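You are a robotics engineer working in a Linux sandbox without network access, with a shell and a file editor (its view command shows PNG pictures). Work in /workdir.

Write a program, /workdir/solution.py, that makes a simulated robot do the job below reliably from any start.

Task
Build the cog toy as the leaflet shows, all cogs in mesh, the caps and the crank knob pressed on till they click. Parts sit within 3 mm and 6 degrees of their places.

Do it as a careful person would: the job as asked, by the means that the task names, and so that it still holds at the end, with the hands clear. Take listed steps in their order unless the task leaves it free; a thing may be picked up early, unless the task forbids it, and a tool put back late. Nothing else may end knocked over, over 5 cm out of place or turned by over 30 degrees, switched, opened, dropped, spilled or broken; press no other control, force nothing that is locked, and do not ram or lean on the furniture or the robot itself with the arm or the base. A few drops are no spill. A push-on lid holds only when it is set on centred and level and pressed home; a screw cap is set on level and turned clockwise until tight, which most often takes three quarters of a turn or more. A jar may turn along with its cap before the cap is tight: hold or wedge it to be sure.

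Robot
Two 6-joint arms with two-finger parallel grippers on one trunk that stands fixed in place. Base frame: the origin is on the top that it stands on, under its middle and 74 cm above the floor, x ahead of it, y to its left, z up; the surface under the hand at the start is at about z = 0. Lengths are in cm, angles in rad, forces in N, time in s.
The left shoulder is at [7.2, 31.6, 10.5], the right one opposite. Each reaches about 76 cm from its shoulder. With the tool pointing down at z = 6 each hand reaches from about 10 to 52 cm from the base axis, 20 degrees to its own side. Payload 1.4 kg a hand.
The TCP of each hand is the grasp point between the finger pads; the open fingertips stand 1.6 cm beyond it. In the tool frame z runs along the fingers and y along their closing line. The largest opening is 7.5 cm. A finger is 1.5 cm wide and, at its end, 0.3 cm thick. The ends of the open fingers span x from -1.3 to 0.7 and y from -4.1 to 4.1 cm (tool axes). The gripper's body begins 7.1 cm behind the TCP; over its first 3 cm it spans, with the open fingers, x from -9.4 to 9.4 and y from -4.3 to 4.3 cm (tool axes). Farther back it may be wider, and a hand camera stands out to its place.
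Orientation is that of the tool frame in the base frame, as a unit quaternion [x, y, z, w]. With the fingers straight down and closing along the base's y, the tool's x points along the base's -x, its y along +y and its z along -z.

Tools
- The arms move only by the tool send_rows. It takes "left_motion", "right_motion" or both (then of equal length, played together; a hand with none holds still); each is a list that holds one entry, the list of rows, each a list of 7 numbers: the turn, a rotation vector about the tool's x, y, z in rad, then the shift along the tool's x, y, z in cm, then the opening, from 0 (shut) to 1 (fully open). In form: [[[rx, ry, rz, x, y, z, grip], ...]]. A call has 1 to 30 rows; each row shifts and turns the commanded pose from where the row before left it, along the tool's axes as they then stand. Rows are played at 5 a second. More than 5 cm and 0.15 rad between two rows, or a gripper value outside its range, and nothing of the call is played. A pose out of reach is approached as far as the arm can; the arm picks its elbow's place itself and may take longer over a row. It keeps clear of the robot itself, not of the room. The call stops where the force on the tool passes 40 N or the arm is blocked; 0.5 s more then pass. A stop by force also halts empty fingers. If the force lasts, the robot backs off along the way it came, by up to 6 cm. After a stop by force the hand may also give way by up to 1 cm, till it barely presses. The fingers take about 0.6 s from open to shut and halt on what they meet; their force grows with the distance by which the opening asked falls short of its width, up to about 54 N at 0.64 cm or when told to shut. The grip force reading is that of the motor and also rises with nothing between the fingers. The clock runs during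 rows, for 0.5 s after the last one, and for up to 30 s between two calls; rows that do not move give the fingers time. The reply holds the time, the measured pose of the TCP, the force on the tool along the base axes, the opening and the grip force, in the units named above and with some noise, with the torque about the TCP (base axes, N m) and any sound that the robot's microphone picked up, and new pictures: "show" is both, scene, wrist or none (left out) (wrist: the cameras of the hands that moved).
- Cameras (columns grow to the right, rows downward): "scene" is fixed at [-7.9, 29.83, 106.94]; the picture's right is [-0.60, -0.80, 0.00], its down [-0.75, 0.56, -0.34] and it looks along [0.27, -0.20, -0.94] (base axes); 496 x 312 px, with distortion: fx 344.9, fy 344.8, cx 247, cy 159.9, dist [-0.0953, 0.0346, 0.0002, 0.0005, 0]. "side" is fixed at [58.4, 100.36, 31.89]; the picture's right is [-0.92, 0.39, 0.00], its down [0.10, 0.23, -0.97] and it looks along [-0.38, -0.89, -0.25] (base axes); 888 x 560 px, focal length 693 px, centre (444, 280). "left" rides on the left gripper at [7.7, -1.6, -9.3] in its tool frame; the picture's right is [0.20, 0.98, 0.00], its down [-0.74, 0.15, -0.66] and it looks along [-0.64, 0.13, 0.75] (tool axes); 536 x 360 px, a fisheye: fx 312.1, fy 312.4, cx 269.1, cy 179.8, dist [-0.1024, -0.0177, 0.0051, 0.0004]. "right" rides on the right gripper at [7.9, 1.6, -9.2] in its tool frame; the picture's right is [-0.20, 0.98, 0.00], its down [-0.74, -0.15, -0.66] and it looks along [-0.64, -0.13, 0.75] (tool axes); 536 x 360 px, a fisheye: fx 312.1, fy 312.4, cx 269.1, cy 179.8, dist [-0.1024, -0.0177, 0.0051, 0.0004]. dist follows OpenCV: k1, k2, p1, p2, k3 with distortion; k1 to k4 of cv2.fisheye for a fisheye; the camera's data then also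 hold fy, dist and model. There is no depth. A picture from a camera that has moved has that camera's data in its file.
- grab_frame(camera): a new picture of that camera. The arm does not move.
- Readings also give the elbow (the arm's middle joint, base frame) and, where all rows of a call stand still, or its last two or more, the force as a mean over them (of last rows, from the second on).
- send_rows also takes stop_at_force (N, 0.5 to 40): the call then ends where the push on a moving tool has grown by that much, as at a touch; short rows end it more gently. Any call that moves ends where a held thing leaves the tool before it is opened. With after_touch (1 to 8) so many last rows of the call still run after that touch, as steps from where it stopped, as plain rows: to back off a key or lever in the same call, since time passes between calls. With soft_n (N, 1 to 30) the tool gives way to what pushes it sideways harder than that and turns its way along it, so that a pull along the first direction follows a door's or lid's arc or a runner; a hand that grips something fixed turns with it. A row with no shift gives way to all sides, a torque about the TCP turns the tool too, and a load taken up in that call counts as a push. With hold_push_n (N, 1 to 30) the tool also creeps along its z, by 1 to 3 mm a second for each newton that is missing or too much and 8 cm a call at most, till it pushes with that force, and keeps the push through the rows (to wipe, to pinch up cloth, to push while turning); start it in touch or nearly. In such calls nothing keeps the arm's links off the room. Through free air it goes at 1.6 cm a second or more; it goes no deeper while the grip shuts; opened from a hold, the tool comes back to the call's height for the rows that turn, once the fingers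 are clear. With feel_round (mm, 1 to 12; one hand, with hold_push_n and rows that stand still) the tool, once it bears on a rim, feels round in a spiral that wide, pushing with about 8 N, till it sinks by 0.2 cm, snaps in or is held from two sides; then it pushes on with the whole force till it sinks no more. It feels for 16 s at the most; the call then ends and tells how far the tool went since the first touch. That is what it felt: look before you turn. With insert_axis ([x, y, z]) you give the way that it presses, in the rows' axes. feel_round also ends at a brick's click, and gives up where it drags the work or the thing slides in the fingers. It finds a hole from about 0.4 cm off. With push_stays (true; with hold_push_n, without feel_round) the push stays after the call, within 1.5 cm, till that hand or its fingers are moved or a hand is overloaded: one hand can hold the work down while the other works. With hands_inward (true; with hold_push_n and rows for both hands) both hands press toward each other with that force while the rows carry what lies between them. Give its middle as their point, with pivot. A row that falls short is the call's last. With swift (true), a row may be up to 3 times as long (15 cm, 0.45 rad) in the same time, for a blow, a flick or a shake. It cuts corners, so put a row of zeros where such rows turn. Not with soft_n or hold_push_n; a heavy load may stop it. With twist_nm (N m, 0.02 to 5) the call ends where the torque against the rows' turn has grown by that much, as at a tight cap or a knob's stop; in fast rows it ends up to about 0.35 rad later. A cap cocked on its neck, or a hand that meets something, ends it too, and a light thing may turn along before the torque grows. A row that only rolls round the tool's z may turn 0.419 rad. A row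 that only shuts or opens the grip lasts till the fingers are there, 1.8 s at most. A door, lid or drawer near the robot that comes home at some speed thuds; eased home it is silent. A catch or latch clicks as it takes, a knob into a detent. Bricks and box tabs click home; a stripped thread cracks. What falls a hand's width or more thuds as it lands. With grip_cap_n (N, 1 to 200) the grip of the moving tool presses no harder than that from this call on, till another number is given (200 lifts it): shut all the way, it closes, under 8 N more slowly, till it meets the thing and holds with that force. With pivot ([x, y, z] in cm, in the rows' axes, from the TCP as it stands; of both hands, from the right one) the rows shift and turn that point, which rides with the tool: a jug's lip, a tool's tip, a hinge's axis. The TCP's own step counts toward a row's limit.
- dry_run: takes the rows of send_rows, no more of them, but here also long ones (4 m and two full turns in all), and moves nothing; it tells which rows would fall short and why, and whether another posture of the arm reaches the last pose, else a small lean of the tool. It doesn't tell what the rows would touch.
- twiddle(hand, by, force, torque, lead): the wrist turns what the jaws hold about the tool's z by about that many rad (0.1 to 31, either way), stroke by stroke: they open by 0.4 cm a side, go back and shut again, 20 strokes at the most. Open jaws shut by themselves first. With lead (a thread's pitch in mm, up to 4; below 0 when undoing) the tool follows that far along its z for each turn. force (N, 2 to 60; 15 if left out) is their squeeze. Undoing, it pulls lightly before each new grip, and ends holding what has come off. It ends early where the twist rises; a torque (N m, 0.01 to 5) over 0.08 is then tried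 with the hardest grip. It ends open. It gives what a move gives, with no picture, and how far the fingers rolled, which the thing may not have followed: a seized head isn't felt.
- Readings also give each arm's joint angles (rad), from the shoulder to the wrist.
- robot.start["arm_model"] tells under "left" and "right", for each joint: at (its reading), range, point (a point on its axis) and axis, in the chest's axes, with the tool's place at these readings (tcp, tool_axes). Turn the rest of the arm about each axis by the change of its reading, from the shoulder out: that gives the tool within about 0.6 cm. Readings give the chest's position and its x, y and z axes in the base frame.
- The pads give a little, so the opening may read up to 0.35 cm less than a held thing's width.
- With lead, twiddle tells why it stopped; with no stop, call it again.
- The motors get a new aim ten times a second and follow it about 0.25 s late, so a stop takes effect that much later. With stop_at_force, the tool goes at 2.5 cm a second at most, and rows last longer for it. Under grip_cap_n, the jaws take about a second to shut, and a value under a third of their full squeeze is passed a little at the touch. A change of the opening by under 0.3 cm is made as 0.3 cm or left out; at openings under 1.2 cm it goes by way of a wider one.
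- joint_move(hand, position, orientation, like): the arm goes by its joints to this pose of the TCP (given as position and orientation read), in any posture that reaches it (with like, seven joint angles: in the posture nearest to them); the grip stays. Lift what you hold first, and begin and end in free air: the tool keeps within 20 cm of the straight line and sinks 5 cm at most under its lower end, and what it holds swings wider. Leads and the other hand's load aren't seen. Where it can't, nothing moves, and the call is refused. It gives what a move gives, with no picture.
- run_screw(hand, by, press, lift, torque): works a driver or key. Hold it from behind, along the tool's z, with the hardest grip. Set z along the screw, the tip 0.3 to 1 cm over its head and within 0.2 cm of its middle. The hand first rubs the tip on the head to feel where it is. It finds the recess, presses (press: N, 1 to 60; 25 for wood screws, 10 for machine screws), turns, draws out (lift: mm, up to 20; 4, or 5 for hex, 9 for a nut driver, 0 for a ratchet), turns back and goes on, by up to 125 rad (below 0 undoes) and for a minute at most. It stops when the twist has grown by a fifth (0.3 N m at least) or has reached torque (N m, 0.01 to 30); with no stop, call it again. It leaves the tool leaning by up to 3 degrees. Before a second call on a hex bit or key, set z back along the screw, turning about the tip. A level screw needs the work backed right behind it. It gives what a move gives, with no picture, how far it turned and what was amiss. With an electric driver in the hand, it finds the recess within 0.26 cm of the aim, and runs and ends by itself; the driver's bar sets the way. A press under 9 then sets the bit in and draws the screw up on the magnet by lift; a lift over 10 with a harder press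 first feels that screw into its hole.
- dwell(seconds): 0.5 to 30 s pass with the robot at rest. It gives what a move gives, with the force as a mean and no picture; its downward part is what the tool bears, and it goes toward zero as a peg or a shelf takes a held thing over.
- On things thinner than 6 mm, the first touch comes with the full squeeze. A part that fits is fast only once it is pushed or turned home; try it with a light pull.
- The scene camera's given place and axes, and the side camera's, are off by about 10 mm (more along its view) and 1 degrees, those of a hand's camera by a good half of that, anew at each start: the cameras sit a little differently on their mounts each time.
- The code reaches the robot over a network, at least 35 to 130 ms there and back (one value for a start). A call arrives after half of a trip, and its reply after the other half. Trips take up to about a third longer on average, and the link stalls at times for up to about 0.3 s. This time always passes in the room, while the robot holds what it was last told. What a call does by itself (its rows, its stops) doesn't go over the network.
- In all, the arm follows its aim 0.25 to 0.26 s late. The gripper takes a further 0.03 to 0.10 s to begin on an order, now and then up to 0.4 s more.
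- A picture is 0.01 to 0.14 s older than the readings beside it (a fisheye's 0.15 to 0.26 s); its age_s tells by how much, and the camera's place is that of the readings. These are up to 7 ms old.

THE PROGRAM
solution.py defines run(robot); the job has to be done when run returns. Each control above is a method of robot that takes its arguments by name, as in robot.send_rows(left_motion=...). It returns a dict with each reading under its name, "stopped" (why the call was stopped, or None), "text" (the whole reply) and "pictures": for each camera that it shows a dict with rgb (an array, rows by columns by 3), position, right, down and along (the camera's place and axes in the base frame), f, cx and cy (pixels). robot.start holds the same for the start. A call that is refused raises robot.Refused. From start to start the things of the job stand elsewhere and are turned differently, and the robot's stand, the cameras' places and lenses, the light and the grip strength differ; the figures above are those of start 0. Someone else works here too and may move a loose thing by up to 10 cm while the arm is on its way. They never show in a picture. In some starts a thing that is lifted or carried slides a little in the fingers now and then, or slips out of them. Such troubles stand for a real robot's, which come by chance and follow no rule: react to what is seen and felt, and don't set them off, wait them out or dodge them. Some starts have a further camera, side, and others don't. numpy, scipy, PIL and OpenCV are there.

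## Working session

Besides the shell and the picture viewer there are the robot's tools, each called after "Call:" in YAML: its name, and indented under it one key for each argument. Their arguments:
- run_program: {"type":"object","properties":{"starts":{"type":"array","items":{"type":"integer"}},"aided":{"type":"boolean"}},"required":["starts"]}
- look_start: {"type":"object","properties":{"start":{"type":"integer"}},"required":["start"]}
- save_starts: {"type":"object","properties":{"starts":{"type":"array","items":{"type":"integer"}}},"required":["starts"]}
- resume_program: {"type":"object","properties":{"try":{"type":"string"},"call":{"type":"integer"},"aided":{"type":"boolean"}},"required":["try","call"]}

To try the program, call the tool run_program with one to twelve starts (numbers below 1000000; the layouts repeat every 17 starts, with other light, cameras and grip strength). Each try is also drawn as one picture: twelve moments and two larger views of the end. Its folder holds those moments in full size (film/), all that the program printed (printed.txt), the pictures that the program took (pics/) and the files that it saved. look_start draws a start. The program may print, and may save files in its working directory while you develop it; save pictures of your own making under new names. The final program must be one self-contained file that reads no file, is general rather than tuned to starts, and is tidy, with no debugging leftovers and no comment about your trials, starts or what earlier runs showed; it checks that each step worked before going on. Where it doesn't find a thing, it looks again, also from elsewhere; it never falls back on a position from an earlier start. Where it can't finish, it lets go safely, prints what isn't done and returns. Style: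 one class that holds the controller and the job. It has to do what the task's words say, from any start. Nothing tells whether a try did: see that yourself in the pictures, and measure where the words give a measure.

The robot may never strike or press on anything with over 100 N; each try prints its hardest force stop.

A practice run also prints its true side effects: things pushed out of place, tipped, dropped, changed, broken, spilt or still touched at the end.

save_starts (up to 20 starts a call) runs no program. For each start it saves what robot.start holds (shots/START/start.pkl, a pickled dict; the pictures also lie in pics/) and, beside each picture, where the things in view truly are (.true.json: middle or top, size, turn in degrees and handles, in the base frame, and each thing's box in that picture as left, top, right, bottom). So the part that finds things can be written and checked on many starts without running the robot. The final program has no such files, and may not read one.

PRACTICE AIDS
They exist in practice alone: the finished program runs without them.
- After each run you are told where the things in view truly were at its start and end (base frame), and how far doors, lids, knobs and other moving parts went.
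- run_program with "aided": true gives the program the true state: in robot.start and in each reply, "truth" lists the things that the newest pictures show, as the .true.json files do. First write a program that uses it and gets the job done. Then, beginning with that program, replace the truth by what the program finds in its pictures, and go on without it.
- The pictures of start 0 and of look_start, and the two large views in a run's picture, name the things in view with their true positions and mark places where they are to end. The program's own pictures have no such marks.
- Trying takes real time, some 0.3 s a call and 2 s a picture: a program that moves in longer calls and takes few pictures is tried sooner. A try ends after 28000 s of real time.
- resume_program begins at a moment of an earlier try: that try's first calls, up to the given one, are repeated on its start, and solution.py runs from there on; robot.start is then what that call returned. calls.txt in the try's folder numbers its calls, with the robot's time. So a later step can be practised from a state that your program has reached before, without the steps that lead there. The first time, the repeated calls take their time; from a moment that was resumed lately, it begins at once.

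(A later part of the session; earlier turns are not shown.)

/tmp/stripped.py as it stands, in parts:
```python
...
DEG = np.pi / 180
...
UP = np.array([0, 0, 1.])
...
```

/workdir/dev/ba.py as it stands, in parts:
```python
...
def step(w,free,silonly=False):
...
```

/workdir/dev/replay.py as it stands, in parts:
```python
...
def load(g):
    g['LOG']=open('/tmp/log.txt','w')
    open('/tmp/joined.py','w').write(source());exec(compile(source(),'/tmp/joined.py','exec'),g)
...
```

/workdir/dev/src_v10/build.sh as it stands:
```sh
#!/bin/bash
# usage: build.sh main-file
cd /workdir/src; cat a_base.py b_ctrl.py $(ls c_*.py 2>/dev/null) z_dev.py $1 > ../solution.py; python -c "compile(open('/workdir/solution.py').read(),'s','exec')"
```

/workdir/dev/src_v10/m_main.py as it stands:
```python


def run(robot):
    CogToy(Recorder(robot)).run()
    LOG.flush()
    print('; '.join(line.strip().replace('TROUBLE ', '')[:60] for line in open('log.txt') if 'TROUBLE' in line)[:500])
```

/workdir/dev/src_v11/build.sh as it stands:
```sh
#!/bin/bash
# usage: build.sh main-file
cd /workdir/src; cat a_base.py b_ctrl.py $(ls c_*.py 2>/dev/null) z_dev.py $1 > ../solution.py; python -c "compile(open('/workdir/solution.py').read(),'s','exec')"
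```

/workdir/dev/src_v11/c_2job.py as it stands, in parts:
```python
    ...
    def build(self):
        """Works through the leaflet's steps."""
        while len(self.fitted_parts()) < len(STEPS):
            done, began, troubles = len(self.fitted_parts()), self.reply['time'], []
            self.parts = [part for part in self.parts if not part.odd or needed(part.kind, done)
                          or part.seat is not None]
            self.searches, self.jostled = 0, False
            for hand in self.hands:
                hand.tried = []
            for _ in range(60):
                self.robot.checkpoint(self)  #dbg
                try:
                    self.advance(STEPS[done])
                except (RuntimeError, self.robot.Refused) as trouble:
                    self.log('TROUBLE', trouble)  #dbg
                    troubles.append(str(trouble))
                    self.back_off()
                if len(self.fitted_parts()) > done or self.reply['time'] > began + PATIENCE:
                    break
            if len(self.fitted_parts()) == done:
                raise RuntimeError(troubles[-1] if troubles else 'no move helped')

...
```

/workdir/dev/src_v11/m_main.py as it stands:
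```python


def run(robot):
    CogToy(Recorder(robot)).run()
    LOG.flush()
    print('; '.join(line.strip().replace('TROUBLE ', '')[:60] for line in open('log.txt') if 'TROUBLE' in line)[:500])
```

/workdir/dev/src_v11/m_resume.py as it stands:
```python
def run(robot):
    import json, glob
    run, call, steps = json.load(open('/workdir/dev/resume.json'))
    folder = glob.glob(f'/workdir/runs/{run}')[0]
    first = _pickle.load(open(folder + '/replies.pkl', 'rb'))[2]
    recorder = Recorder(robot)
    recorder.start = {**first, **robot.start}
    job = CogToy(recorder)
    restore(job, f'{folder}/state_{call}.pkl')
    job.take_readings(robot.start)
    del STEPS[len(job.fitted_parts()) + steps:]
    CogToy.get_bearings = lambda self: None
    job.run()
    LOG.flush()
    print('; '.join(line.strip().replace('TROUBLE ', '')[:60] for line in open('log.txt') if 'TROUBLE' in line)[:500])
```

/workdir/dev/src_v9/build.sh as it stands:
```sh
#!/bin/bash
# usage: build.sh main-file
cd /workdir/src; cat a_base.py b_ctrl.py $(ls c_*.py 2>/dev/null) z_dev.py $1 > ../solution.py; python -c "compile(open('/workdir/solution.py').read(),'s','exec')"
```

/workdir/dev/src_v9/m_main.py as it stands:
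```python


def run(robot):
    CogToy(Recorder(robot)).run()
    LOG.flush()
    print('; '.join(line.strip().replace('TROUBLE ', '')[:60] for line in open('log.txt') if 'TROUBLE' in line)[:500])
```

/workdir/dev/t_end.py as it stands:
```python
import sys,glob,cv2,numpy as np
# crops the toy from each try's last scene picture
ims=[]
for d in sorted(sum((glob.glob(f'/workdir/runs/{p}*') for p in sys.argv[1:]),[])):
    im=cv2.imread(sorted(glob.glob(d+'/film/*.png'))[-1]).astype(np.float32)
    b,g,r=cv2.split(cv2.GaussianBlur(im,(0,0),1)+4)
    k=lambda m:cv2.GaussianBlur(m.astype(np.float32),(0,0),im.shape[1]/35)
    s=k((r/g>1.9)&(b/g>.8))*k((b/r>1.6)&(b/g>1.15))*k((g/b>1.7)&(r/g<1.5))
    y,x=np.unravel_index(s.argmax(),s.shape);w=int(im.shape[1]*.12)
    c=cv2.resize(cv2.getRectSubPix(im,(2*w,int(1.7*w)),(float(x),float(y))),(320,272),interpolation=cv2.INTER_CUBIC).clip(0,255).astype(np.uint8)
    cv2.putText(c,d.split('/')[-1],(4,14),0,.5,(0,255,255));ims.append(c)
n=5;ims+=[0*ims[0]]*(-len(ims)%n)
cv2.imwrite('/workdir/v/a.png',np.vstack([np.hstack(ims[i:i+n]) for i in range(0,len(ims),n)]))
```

```bash
cd /workdir; python dev/t_end.py 041; ls runs/041_start5019 | head; python - <<'P'
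import re,itertools
for r in ('5019','5020'):
    L=[l.split() for l in open(f'/workdir/runs/041_start{r}/calls.txt') if l[0].isdigit()]
    out=[]
    for k,g in itertools.groupby(L,key=lambda l:l[3]):
        g=list(g)
        if (k=='dry_run' and len(g)>8) or k=='dwell': out.append(f'{g[0][0]}@{g[0][1]}:{k}x{len(g)}')
    print(r,out)
P
grep -v "send_rows$\|dry_run$" runs/041_start5019/calls.txt | head -20
```

```text
calls.txt
film
film.png
pics
printed.txt
solution.py
5019 ['56@74.9:dwellx1', '302@453.2:dwellx1', '328@501.7:dwellx1', '359@543.8:dwellx1', '387@596.9:dwellx1', '453@705.4:dwellx1', '481@744.1:dwellx1', '491@762.7:dry_runx207', '699@780.5:dry_runx45', '745@784.9:dry_runx112', '923@909.8:dry_runx39', '963@914.6:dry_runx29', '1008@947.3:dry_runx9', '1024@963.7:dry_runx29', '1054@967.9:dry_runx34', '1105@1004.0:dry_runx9', '1139@1054.4:dry_runx9', '1209@1164.3:dwellx1', '1241@1214.8:dwellx1']
5020 ['418@652.9:dwellx1', '444@704.9:dwellx1']
56 74.9 s dwell
302 453.2 s dwell
328 501.7 s dwell
359 543.8 s dwell
387 596.9 s dwell
453 705.4 s dwell
481 744.1 s dwell
1209 1164.3 s dwell
1241 1214.8 s dwell
```

View /workdir/v/a.png

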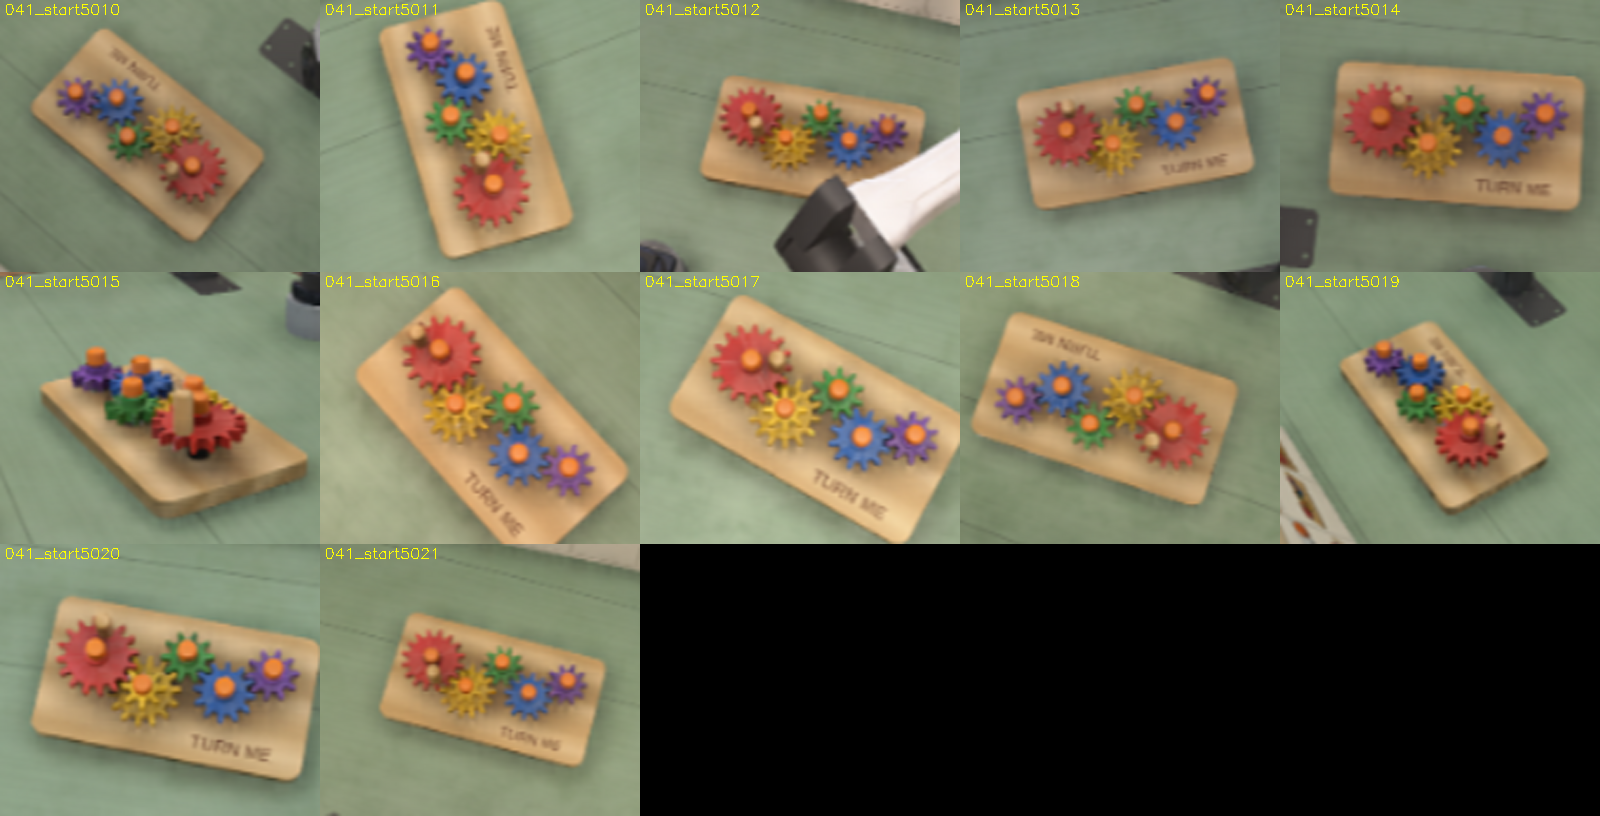

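View /workdir/runs/041_start5019/film.png

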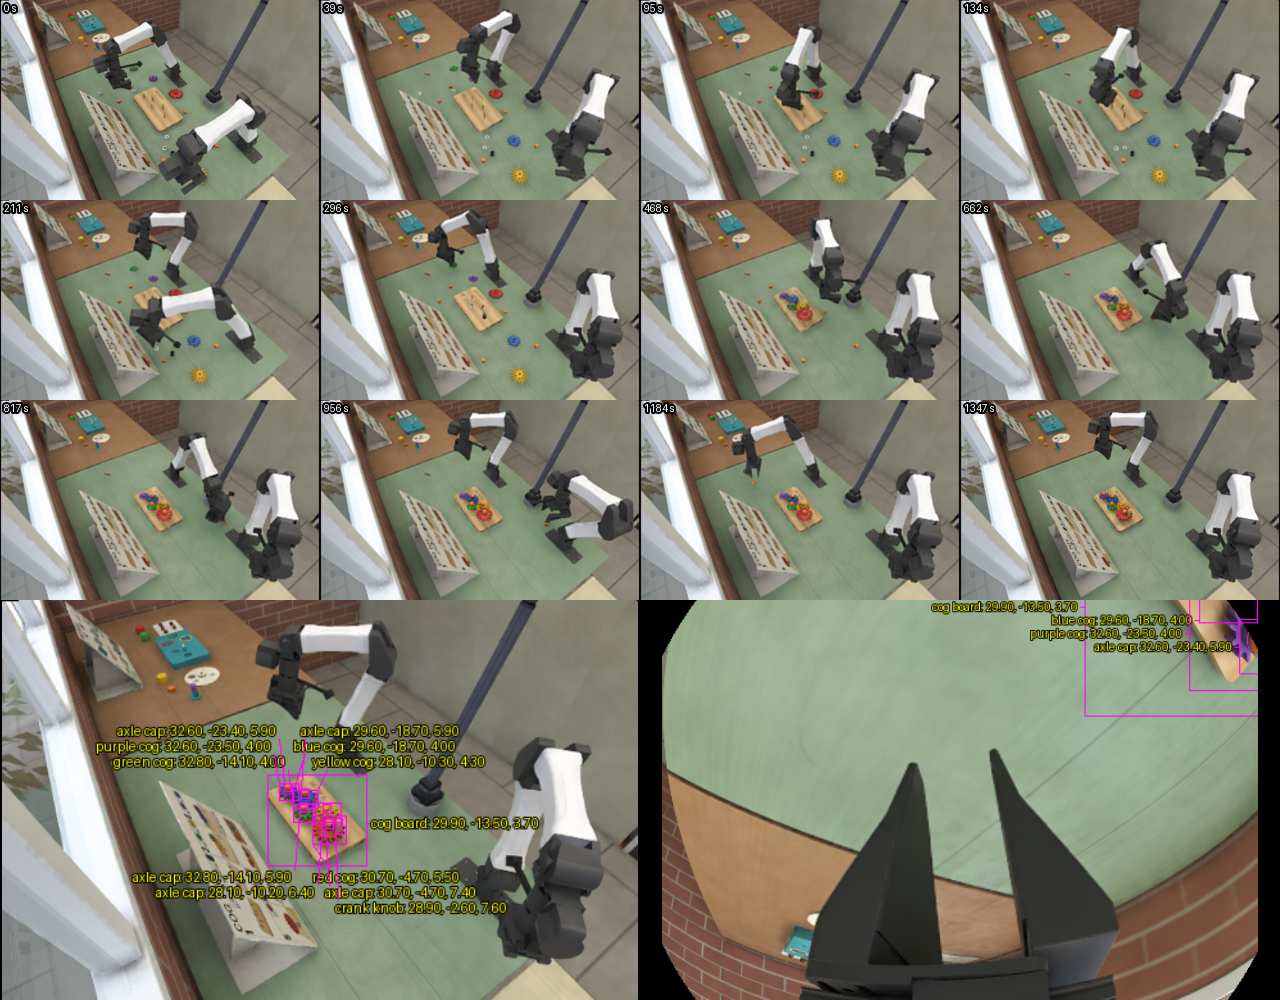

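```bash
cd /workdir; ls runs/041_start5019/pics | wc -l; ls runs/041_start5019/pics | sed -n '1,6p;200,210p'; ls runs/041_start5019/film; cat $(ls runs/041_start5019/pics/*.json | head -1) | head -c 600
```

```text
332
000_left.json
000_left.png
000_right.json
000_right.png
000_scene.json
000_scene.png
240_right.png
247_right.json
247_right.png
249_right.json
249_right.png
254_left.json
254_left.png
264_left.json
264_left.png
271_left.json
271_left.png
00_0s.png
01_39s.png
02_95s.png
03_134s.png
04_211s.png
05_296s.png
06_468s.png
07_662s.png
08_817s.png
09_956s.png
10_1184s.png
11_1347s.png
{"position": [32.06, 28.06, 21.12], "right": [-0.2042, 0.9789, 0.0001], "down": [0.748, 0.1559, 0.6452], "along": [0.6316, 0.1317, -0.7641], "f": 312.1, "cx": 269.1, "cy": 179.8, "fy": 312.4, "dist": [-0.1024, -0.0177, 0.0051, 0.0004], "model": "fisheye", "age_s": 0.183}
```

```bash
cd /workdir; cp solution.py dev/final_v11.py; src/build.sh m_main.py
```

```text
(no output)
```

Call:
run_program:
  starts: [5019,5020]
  aided: true

```text
start 5019: the program ran to its end; ended at 662 s after 436 calls; force stops 0; side effects: none; picture: runs/042_start5019/film.png
truly, at the start (base frame, cm): cog board middle [29.9, -13.5, 3.7], turned -90.0 degrees; red cog middle [14.3, -17.0, 1.1], turned -83.0 degrees; tall spacer middle [38.7, 14.7, 1.2], turned -175.0 degrees; yellow cog middle [34.6, 29.7, 1.4], turned -29.0 degrees; short spacer middle [40.1, 10.0, 0.5], turned -73.0 degrees; green cog middle [25.0, -52.8, 1.1], turned 26.0 degrees; short spacer middle [35.7, 5.4, 0.5], turned -39.0 degrees; blue cog middle [25.5, 14.6, 1.1], turned -29.0 degrees; short spacer middle [34.7, -33.4, 0.5], turned 160.0 degrees; purple cog middle [18.8, -36.3, 1.1],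 turned 144.0 degrees; short spacer middle [53.7, -43.0, 0.5], turned 63.0 degrees; axle cap middle [44.1, 15.0, 0.8], turned -173.0 degrees; axle cap middle [18.0, -2.5, 0.8], turned -49.0 degrees; axle cap middle [17.8, 22.9, 0.8], turned -82.0 degrees; axle cap middle [34.7, -37.6, 0.8], turned 63.0 degrees; axle cap middle [46.3, -30.1, 0.8], turned 99.0 degrees
truly, at the end (base frame, cm): cog board middle [29.9, -13.5, 3.7], turned -90.0 degrees; red cog middle [30.6, -4.6, 5.5], turned -70.0 degrees; tall spacer middle [30.6, -4.7, 3.2], turned 155.0 degrees; yellow cog middle [28.1, -10.2, 4.3], turned -131.0 degrees; short spacer middle [32.6, -23.4, 2.5], turned -120.0 degrees; green cog middle [32.7, -14.1, 4.0], turned 106.0 degrees; blue cog middle [29.6, -18.7, 4.0], turned 87.0 degrees; short spacer middle [28.1, -10.2, 2.5], turned 177.0 degrees; purple cog middle [32.6, -23.4, 4.0], turned -143.0 degrees; short spacer middle [29.6, -18.7, 2.5], turned -11.0 degrees; axle cap middle [32.6, -23.4, 5.9], turned 159.0 degrees; axle cap middle [30.6, -4.7, 7.4], turned -32.0 degrees; axle cap middle [29.6, -18.7, 5.9], turned 174.0 degrees; axle cap middle [32.8, -14.1, 5.9], turned -174.0 degrees; axle cap middle [28.1, -10.2, 6.4], turned 129.0 degrees; crank knob middle [31.5, -7.2, 7.6], turned 112.0 degrees
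The cog toy is built.
263 the cap slipped out of the fingers

start 5020: the program ran to its end; ended at 781 s after 486 calls; force stops 0; side effects: none; picture: runs/042_start5020/film.png
truly, at the start (base frame, cm): cog board middle [33.1, -11.7, 3.7], turned -92.0 degrees; red cog middle [21.9, -41.1, 1.1], turned -97.0 degrees; tall spacer middle [7.4, -8.1, 1.2], turned 75.0 degrees; yellow cog middle [25.1, 19.9, 1.4], turned 14.0 degrees; short spacer middle [49.8, -13.1, 0.5], turned -124.0 degrees; green cog middle [23.2, -58.0, 1.1], turned 75.0 degrees; short spacer middle [36.2, 34.6, 0.5], turned -158.0 degrees; blue cog middle [39.9, 15.9, 1.1], turned 111.0 degrees; short spacer middle [44.7, -25.1, 0.5], turned 152.0 degrees; purple cog middle [53.2, -52.7, 1.1], turned 73.0 degrees; short spacer middle [31.3, -30.5, 0.5], turned -41.0 degrees; axle cap middle [47.7, 4.0, 0.8], turned 16.0 degrees; axle cap middle [37.5, 23.6, 0.8], turned -109.0 degrees; axle cap middle [26.1, 28.1, 0.8], turned 66.0 degrees; axle cap middle [11.4, -16.0, 0.8], turned -138.0 degrees; axle cap middle [46.7, -56.0, 0.8], turned 22.0 degrees
truly, at the end (base frame, cm): cog board middle [33.1, -11.7, 3.7], turned -92.0 degrees; red cog middle [34.2, -3.0, 5.5], turned -10.0 degrees; tall spacer middle [34.3, -2.9, 3.2], turned 59.0 degrees; yellow cog middle [31.4, -8.4, 4.3], turned -85.0 degrees; short spacer middle [32.6, -16.9, 2.5], turned 0.0 degrees; green cog middle [35.9, -12.4, 4.0], turned 109.0 degrees; short spacer middle [35.4, -21.7, 2.5], turned 47.0 degrees; blue cog middle [32.6, -16.9, 4.0], turned -129.0 degrees; short spacer middle [31.5, -8.4, 2.5], turned -165.0 degrees; purple cog middle [35.3, -21.7, 4.0], turned -107.0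 degrees; short spacer middle [36.0, -12.4, 2.5], turned -12.0 degrees; axle cap middle [35.3, -21.7, 5.9], turned -108.0 degrees; axle cap middle [31.4, -8.4, 6.4], turned 131.0 degrees; axle cap middle [32.6, -16.9, 5.9], turned -23.0 degrees; axle cap middle [34.2, -3.0, 7.4], turned 132.0 degrees; axle cap middle [35.9, -12.5, 5.9], turned 168.0 degrees
The cog toy is built.
216 the blue cog slipped out of the fingers
```

```bash
cd /workdir; cp dev/final_v11.py solution.py; python - <<'P'
import glob,os,json,cv2,numpy as np
d='runs/041_start5019/pics/'
fs=sorted(glob.glob(d+'*.png'),key=lambda f:int(os.path.basename(f).split('_')[0]))
ids=[int(os.path.basename(f).split('_')[0]) for f in fs]
s=[]
for f,i in zip(fs,ids):
    if 280<=i<=495 or 1190<=i<=1260:
        j=json.load(open(f[:-3]+'json')); p=np.array(j['position']);a=np.array(j['along'])
        s.append(f"{i}{os.path.basename(f).split('_')[1][0]}({p[0]:.0f},{p[1]:.0f},{p[2]:.0f})")
print(' '.join(s))
P
awk '$1>=296 && $1<=303 || $1>=322 && $1<=329 || $1>=353 && $1<=360 || $1>=381 && $1<=388' runs/041_start5019/calls.txt | tr '\n' ';'
```

```text
288r(29,-13,20) 295r(29,-13,20) 298r(17,-29,16) 306r(25,-23,19) 314r(25,-24,19) 317r(16,-24,16) 325r(26,1,20) 334r(26,1,20) 337r(17,-10,15) 347r(11,-13,23) 349r(28,-10,24) 351r(9,5,23) 356r(28,-34,15) 363r(31,-12,20) 376r(40,-24,15) 383r(22,-14,19) 396r(17,-10,15) 407r(14,-13,23) 409r(31,-12,23) 411r(11,4,23) 417l(14,23,17) 424l(33,-18,22) 439l(42,23,14) 446l(5,7,15) 457r(8,-6,15) 464r(23,-21,18) 475r(20,-2,17) 482r(18,14,7) 492l(29,18,18) 494l(25,19,17) 1194l(-6,15,20) 1205l(15,13,19) 1210l(3,29,20) 1215r(18,-41,23) 1217r(22,-31,22) 1219r(20,-25,21) 1221r(16,-19,21) 1223r(17,-16,21) 1225r(16,-6,23) 1227r(20,-25,24) 1229r(24,-25,23) 1231r(24,-26,24) 1233r(16,-37,21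) 1235r(13,-45,23) 1237r(19,-18,23) 1239r(35,-25,24) 1241r(25,-2,23) 1243r(18,-18,23) 1245r(35,-25,24) 1251l(2,11,18) 1260r(9,2,10)
296 445.5 s send_rows;297 447.1 s send_rows;298 448.3 s send_rows;299 449.2 s send_rows;300 450.2 s send_rows;301 451.8 s send_rows;302 453.2 s dwell;303 454.1 s send_rows;322 485.8 s send_rows;323 486.8 s send_rows;324 487.8 s send_rows;325 489.7 s send_rows;326 490.7 s send_rows;327 500.4 s send_rows;328 501.7 s dwell;329 502.7 s send_rows;353 537.6 s send_rows;354 538.6 s send_rows;355 539.5 s send_rows;356 541.1 s send_rows;357 541.2 s dry_run;358 542.4 s send_rows;359 543.8 s dwell;360 544.8 s send_rows;381 578.2 s send_rows;382 579.2 s send_rows;383 580.2 s send_rows;384 582.1 s send_rows;385 583.1 s send_rows;386 595.5 s send_rows;387 596.9 s dwell;388 598.0 s send_rows;
```

```bash
cd /workdir; grep " hover " runs/042_start5019/log.txt | awk '{printf "%s ",$1}'; echo; ls runs/042_start5019/pics/*.png | xargs -n1 basename | sed 's/_.*//' | sort -n | tr '\n' ' '; echo; awk '$4=="dry_run"{n++} $1==301||$1==327||$1==358||$1==386||$1==452||$1==480||$1==1208||$1==1240 {print $1, n}' runs/041_start5019/calls.txt | tr '\n' ';';  awk '$4=="dry_run"{n++} $1%100==0 {print $1, n}' runs/042_start5019/calls.txt | tr '\n' ';'
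```

```text
47 65 82 102 120 139 159 181 200 219 236 254 273 293 313 329 348 364 384 399 417 
000 000 000 000 002 005 007 009 012 014 016 019 021 023 026 028 031 033 035 038 040 042 045 047 049 052 056 064 073 077 086 094 098 109 118 122 130 137 143 151 159 164 173 181 187 197 205 212 222 229 233 240 250 253 261 269 270 272 280 291 304 306 308 311 319 333 340 354 360 371 379 391 398 408 416 429 437 445 453 464 474 
301 70;327 76;358 81;386 87;452 102;480 116;1208 711;1240 719;100 30;200 49;300 65;400 83;
```

```bash
cd /workdir; python - <<'P'
import glob,os,json,cv2,numpy as np
d='runs/041_start5019/pics/'
fs=sorted(glob.glob(d+'*.png'),key=lambda f:int(os.path.basename(f).split('_')[0]))
sel=[f for f in fs if 314<=int(os.path.basename(f).split('_')[0])<=560][:30]
ims=[]
for f in sel:
    im=cv2.imread(f)[60:330,110:430].copy(); im=cv2.resize(im,(267,225),interpolation=cv2.INTER_AREA)
    cv2.putText(im,os.path.basename(f)[:-4],(3,14),0,.5,(0,255,255),1); ims.append(im)
while len(ims)%6: ims.append(0*ims[0])
cv2.imwrite('v/a.png',np.vstack([np.hstack(ims[i:i+6]) for i in range(0,len(ims),6)]))
P
```

```text
(no output)
```

View /workdir/v/a.png

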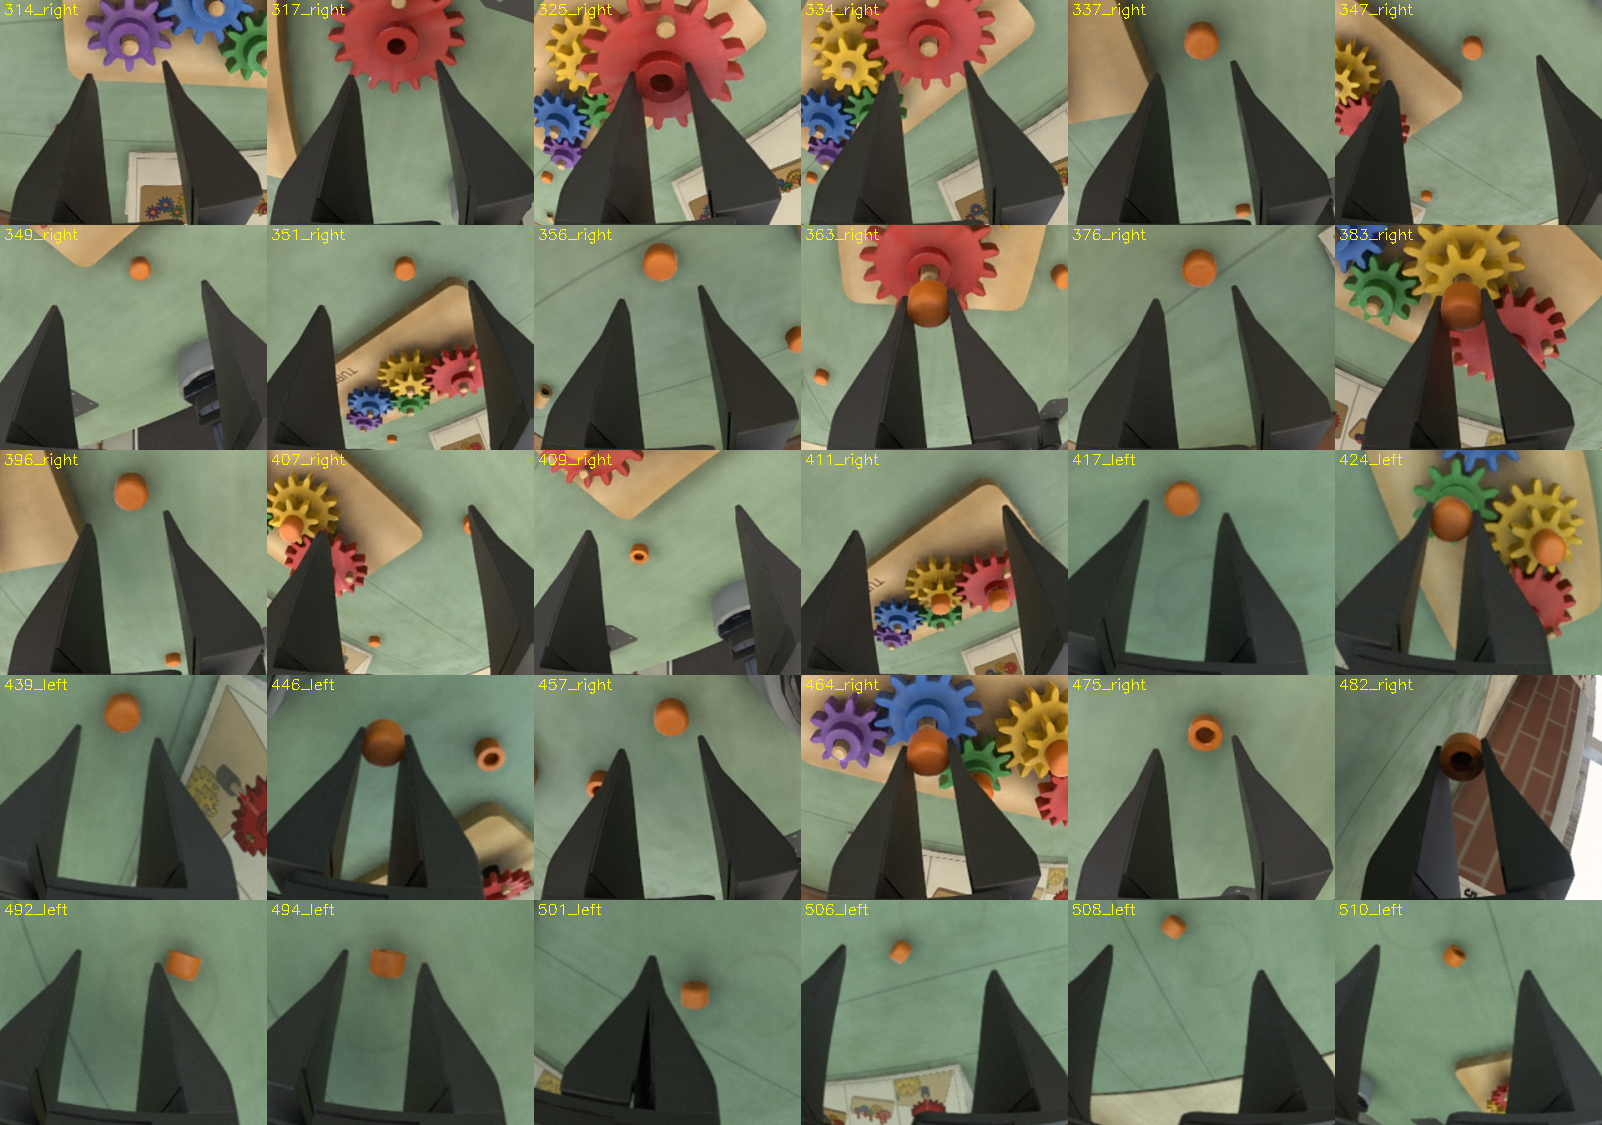

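```bash
cd /workdir; python - <<'P'
import glob,os,json,cv2,numpy as np
d='runs/041_start5019/pics/'
n=lambda f:int(os.path.basename(f).split('_')[0])
fs=sorted(glob.glob(d+'*.png'),key=n)
sel=[f for f in fs if 511<=n(f)<=1214]
print(len(sel))
ims=[]
for f in sel[:48]:
    j=json.load(open(f[:-3]+'json')); p=np.array(j['position']);a=np.array(j['along']); q=p-a*p[2]/a[2]
    im=cv2.imread(f)[40:310,110:430].copy(); im=cv2.resize(im,(200,169),interpolation=cv2.INTER_AREA)
    cv2.putText(im,f"{n(f)}{f.split('_')[-1][0]} {q[0]:.0f},{q[1]:.0f}",(3,14),0,.5,(0,255,255),1); ims.append(im)
while len(ims)%8: ims.append(0*ims[0])
cv2.imwrite('v/a.png',np.vstack([np.hstack(ims[i:i+8]) for i in range(0,len(ims),8)]))
P
```

```text
38
```

View /workdir/v/a.png

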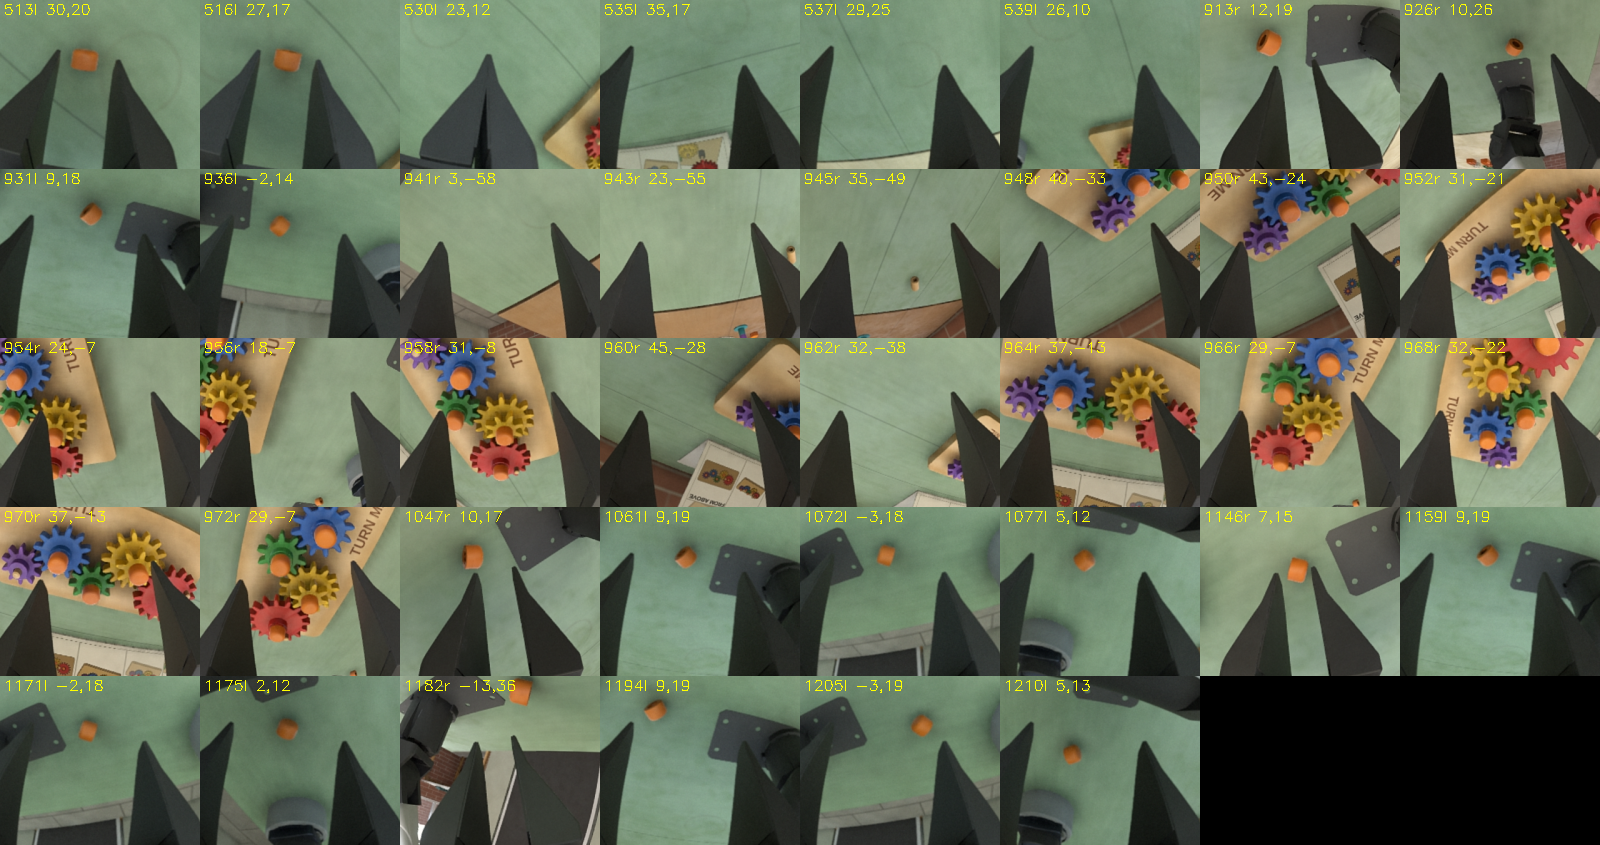

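```bash
cd /workdir; grep -n "PATIENCE\|SETBACK\b" src/a_base.py; sed -n 41,112p src/a_base.py
```

```text
54:SETBACK = 4.5
56:PATIENCE = 900.
BODY_BALLS = [np.array([(-1.1, 0, 1.1, 6.9), (-15.2, 0, 4.3, 13.3), (-1.4, 0, 8.1, 3.5),
                        (-4.4, 0, 17.2, 2.8), (-9.7, 0, 28.7, 2.5)]),
              np.array([(7.8, 0, -5.3, 1.1), (1.4, 0, -.9, 5.3)]),
              np.array([(-1.4, 0, 5.8, 4.8), (-.5, 0, 10.9, 3.4)])]
PARKED_RADIUS = 5.3

PAD = np.array([.08, 0, 1.15])
TILTS = np.array([-25, -18, -10, 0, 10, 20, 30, 37, 44]) * DEG
RIM_TILTS = np.array([-20, -10, 0, 44, 48]) * DEG
TRANSIT = 12.5
HOVER = 3.5
RAKE = 2.5
RELAY = 2.
SETBACK = 4.5
STEEPEST = 32 * DEG
PATIENCE = 900.
UP = np.array([0, 0, 1.])
# The map of heights: its cell, its corner and its rows and columns.
CELL, MAP_CORNER, MAP_SIZE = .25, np.array([-20, -90]), (720, 440)

# The toy. Axles: place on the board and height of the top.
BOARD = Record(length=29.6, width=16., corner=1.5, height=1.98)
AXLES = np.array([(-8.832, .802, 7.5), (-3.305, -1.777, 6.5), (.628, 2.897, 6.),
                  (5.213, -.32, 6.), (9.965, 2.649, 6.)])
AXLE_RADIUS = .49
BORE = .535
HUB_RADIUS = 1.26
DISC = 1.18
PINION = Record(teeth=8, foot=1.5)
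PIN = Record(offset=2.75, radius=.37, height=.95)
TOOTH = ((-.552, .325), (0, .281), (.388, .133))
THREE_TEETH = 3.6
# Width is where the fingers hold a part, and tips how high above its foot they end.
KINDS = {
    'short spacer': Record(colour='white', radius=1., height=.9, teeth=0, width=2., tips=.12),
    'tall spacer': Record(colour='black', radius=1., height=2.4, teeth=0, width=2., tips=1.),
    'cap': Record(colour='orange', radius=1.04, height=1.5, teeth=0, width=2.08, tips=.4),
    'knob': Record(colour='wood', radius=.9, height=4., teeth=0, width=1.8, tips=2.4),
    'red cog': Record(colour='red', radius=4.4, height=2.2, teeth=16, width=2.52, tips=1.36),
    'yellow cog': Record(colour='yellow', radius=3.9, height=2.7, teeth=14, width=4.78, tips=1.5),
    'green cog': Record(colour='green', radius=2.9, height=2.2, teeth=10, width=2.52, tips=1.36),
    'blue cog': Record(colour='blue', radius=3.4, height=2.2, teeth=12, width=2.52, tips=1.36),
    'purple cog': Record(colour='purple', radius=2.9, height=2.2, teeth=10, width=2.52, tips=1.36),
}
PRESSED = ('cap', 'knob')
POSTURES = ('upright', 'lying', 'inverted')
# The leaflet's steps: the part, its axle and the height at which it ends.
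SEAT = BOARD.height + .9
STEPS = [Record(kind=kind, axle=axle, height=height) for kind, axle, height in (
    [('short spacer', axle, BOARD.height) for axle in (1, 2, 3, 4)]
    + [('tall spacer', 0, BOARD.height), ('green cog', 2, SEAT), ('yellow cog', 1, SEAT),
       ('blue cog', 3, SEAT), ('purple cog', 4, SEAT), ('red cog', 0, BOARD.height + 2.4)]
    + [('cap', axle, AXLES[axle, 2] - .85) for axle in range(5)]
    + [('knob', 0, BOARD.height + 2.4 + DISC)])]
# The cog that each one meshes with when it is put on, and that one's teeth at its level.
MATES = {'yellow cog': ('green cog', 10), 'blue cog': ('green cog', 10),
         'purple cog': ('blue cog', 12), 'red cog': ('yellow cog', PINION.teeth)}
LEAFLET = Record(width=42., lean=27 * DEG, wall=18.)

# Hand poses that between them show the whole table: bearing, reach, height, tilt and roll.
SURVEY = [(-70, 19, 14, 5, -50), (-30, 20, 14, 10, -50), (-10, 20, 14, 20, -50),
          (20, 20, 14, 20, -50), (30, 24, 14, 20, -50), (50, 24, 14, 0, -80), (40, 20, 14, 0, 50),
          (40, 20, 14, 0, 80), (30, 24, 14, 0, 50), (-10, 20, 14, 20, 50), (-40, 19, 14, 5, 80)]

# Colours as log red/green, log blue/green and log brightness, each relative to the table.
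PALETTE = [('table', 0, 0, 0), ('table', 0, .04, -.45), ('white', .11, .12, .3),
           ('white', .17, .13, -.15), ('black', .08, .08, -1.15), ('black', .17, .18, -.65),
           ('wood', .31, -.15, .15),
           ('wood', .41, -.24, -.45), ('wood', .17, -.1, .3), ('orange', .67, -.52, -.1),
           ('orange', .8, -.65, -.6), ('orange', .55, -.34, 0),
           ('red', .9, .07, -.45), ('red', 1.2, 0, -1.1), ('yellow', .34, -.7, 0),
           ('yellow', .45, -1.2, -.6), ('green', -.33, -.3, -.35), ('green', -.55, -.55, -.9),
```

```bash
cd /workdir; python - <<'P'
import sys;sys.path.insert(0,'/workdir/dev');from ed import *
sub(A,"""PAD = np.array([.08, 0, 1.15])
TILTS = np.array([-25, -18, -10, 0, 10, 20, 30, 37, 44]) * DEG
RIM_TILTS = np.array([-20, -10, 0, 44, 48]) * DEG
TRANSIT = 12.5
HOVER = 3.5
RAKE = 2.5
RELAY = 2.
SETBACK = 4.5
STEEPEST = 32 * DEG
PATIENCE = 900.
UP""","""# The point between the pads that holds a part, and the tilts of the hand to choose from: for a
# grasp, for one by a cog's rim, and at most over the board.
PAD = np.array([.08, 0, 1.15])
TILTS = np.array([-25, -18, -10, 0, 10, 20, 30, 37, 44]) * DEG
RIM_TILTS = np.array([-20, -10, 0, 44, 48]) * DEG
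STEEPEST = 32 * DEG
# The height for crossing the table, that for a look before a grasp, and how far a part is raked.
TRANSIT, HOVER, RAKE = 12.5, 3.5, 2.5
# What a plan is charged for setting a part down on the way, and for each time that it has failed.
RELAY, SETBACK = 2., 4.5
# The most moves and seconds to spend on one step.
MOVES, PATIENCE = 100, 1400.
UP""")
sub(J,"for _ in range(60):","for _ in range(MOVES):")
P
cat src/m_stress3.py
```

```text
class Stress(Recorder):
    job, rate, injected = None, 1., []

    def send_rows(self, **args):
        send = Recorder.__getattr__(self, 'send_rows')
        hand = next((h for h in self.job.hands if h.held and h.name + '_motion' in args), None)
        if hand and 'feel_round' not in args:
            rows = args[hand.name + '_motion'][0]
            length = sum(norm(row[3:6]) for row in rows)
            end = self.job.tool(hand)
            for row in rows:
                end = end @ pose(row[3:6], row[:3])
            local = apply(inv(self.job.board.pose), end[None, :3, 3])[0]
            over = abs(local[0]) < 15 and abs(local[1]) < 8
            chance = over * (hand.held.kind in PRESSED) * .7 * (length > 6)
            if length > .3 and self.rng.random() < chance and self.injected.count(len(self.job.fitted_parts())) < 2:
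                k = max(0, len(rows) - 1 - self.rng.integers(3))
                wide = min(1, (hand.opening + .9) / 7.5)
                rows = rows[:k] + [row[:6] + [wide] for row in rows[k:k + 2]] + [[0] * 6 + [wide]] * 2 + [[0.] * 7] * 2
                reply = send(**{hand.name + '_motion': [rows[:30]], 'show': 'none'})
                reply['stopped'] = 'injected: the held thing left the tool'
                self.injected.append(len(self.job.fitted_parts()))
                print(self.calls, 'INJECT', hand.held.kind, reply[hand.name + '_position'], file=LOG, flush=True)
                return reply
        return send(**args)


def run(robot):
    stress = Stress(robot)
    stress.rng = np.random.default_rng(int(robot.start['pictures']['scene']['rgb'].sum()) + 1)
    stress.job = CogToy(stress)
    globals()['PATIENCE'] = 900
    stress.job.run()
    LOG.flush()
    print('injected', stress.injected)
    print('; '.join(line.strip().replace('TROUBLE ', '')[:50] for line in open('log.txt') if 'TROUBLE' in line and 'slipped' not in line and 'clear way' not in line)[:400])
```

```bash
cd /workdir; diff src/m_stress.py src/m_stress3.py | grep '^<' | cut -c1-160; src/build.sh m_stress.py
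```

```text
<             chance = self.rate * (.16 if length > 8 else .07 if length > 3 else .015)
<             if length > .3 and self.rng.random() < chance and len(self.injected) < 6:
<                 k = self.rng.integers(len(rows)) if length < 8 or self.rng.random() < .5 else max(0, len(rows) - 1 - self.rng.integers(5))
<                 self.injected.append(f'{self.calls} {hand.held.kind}')
```

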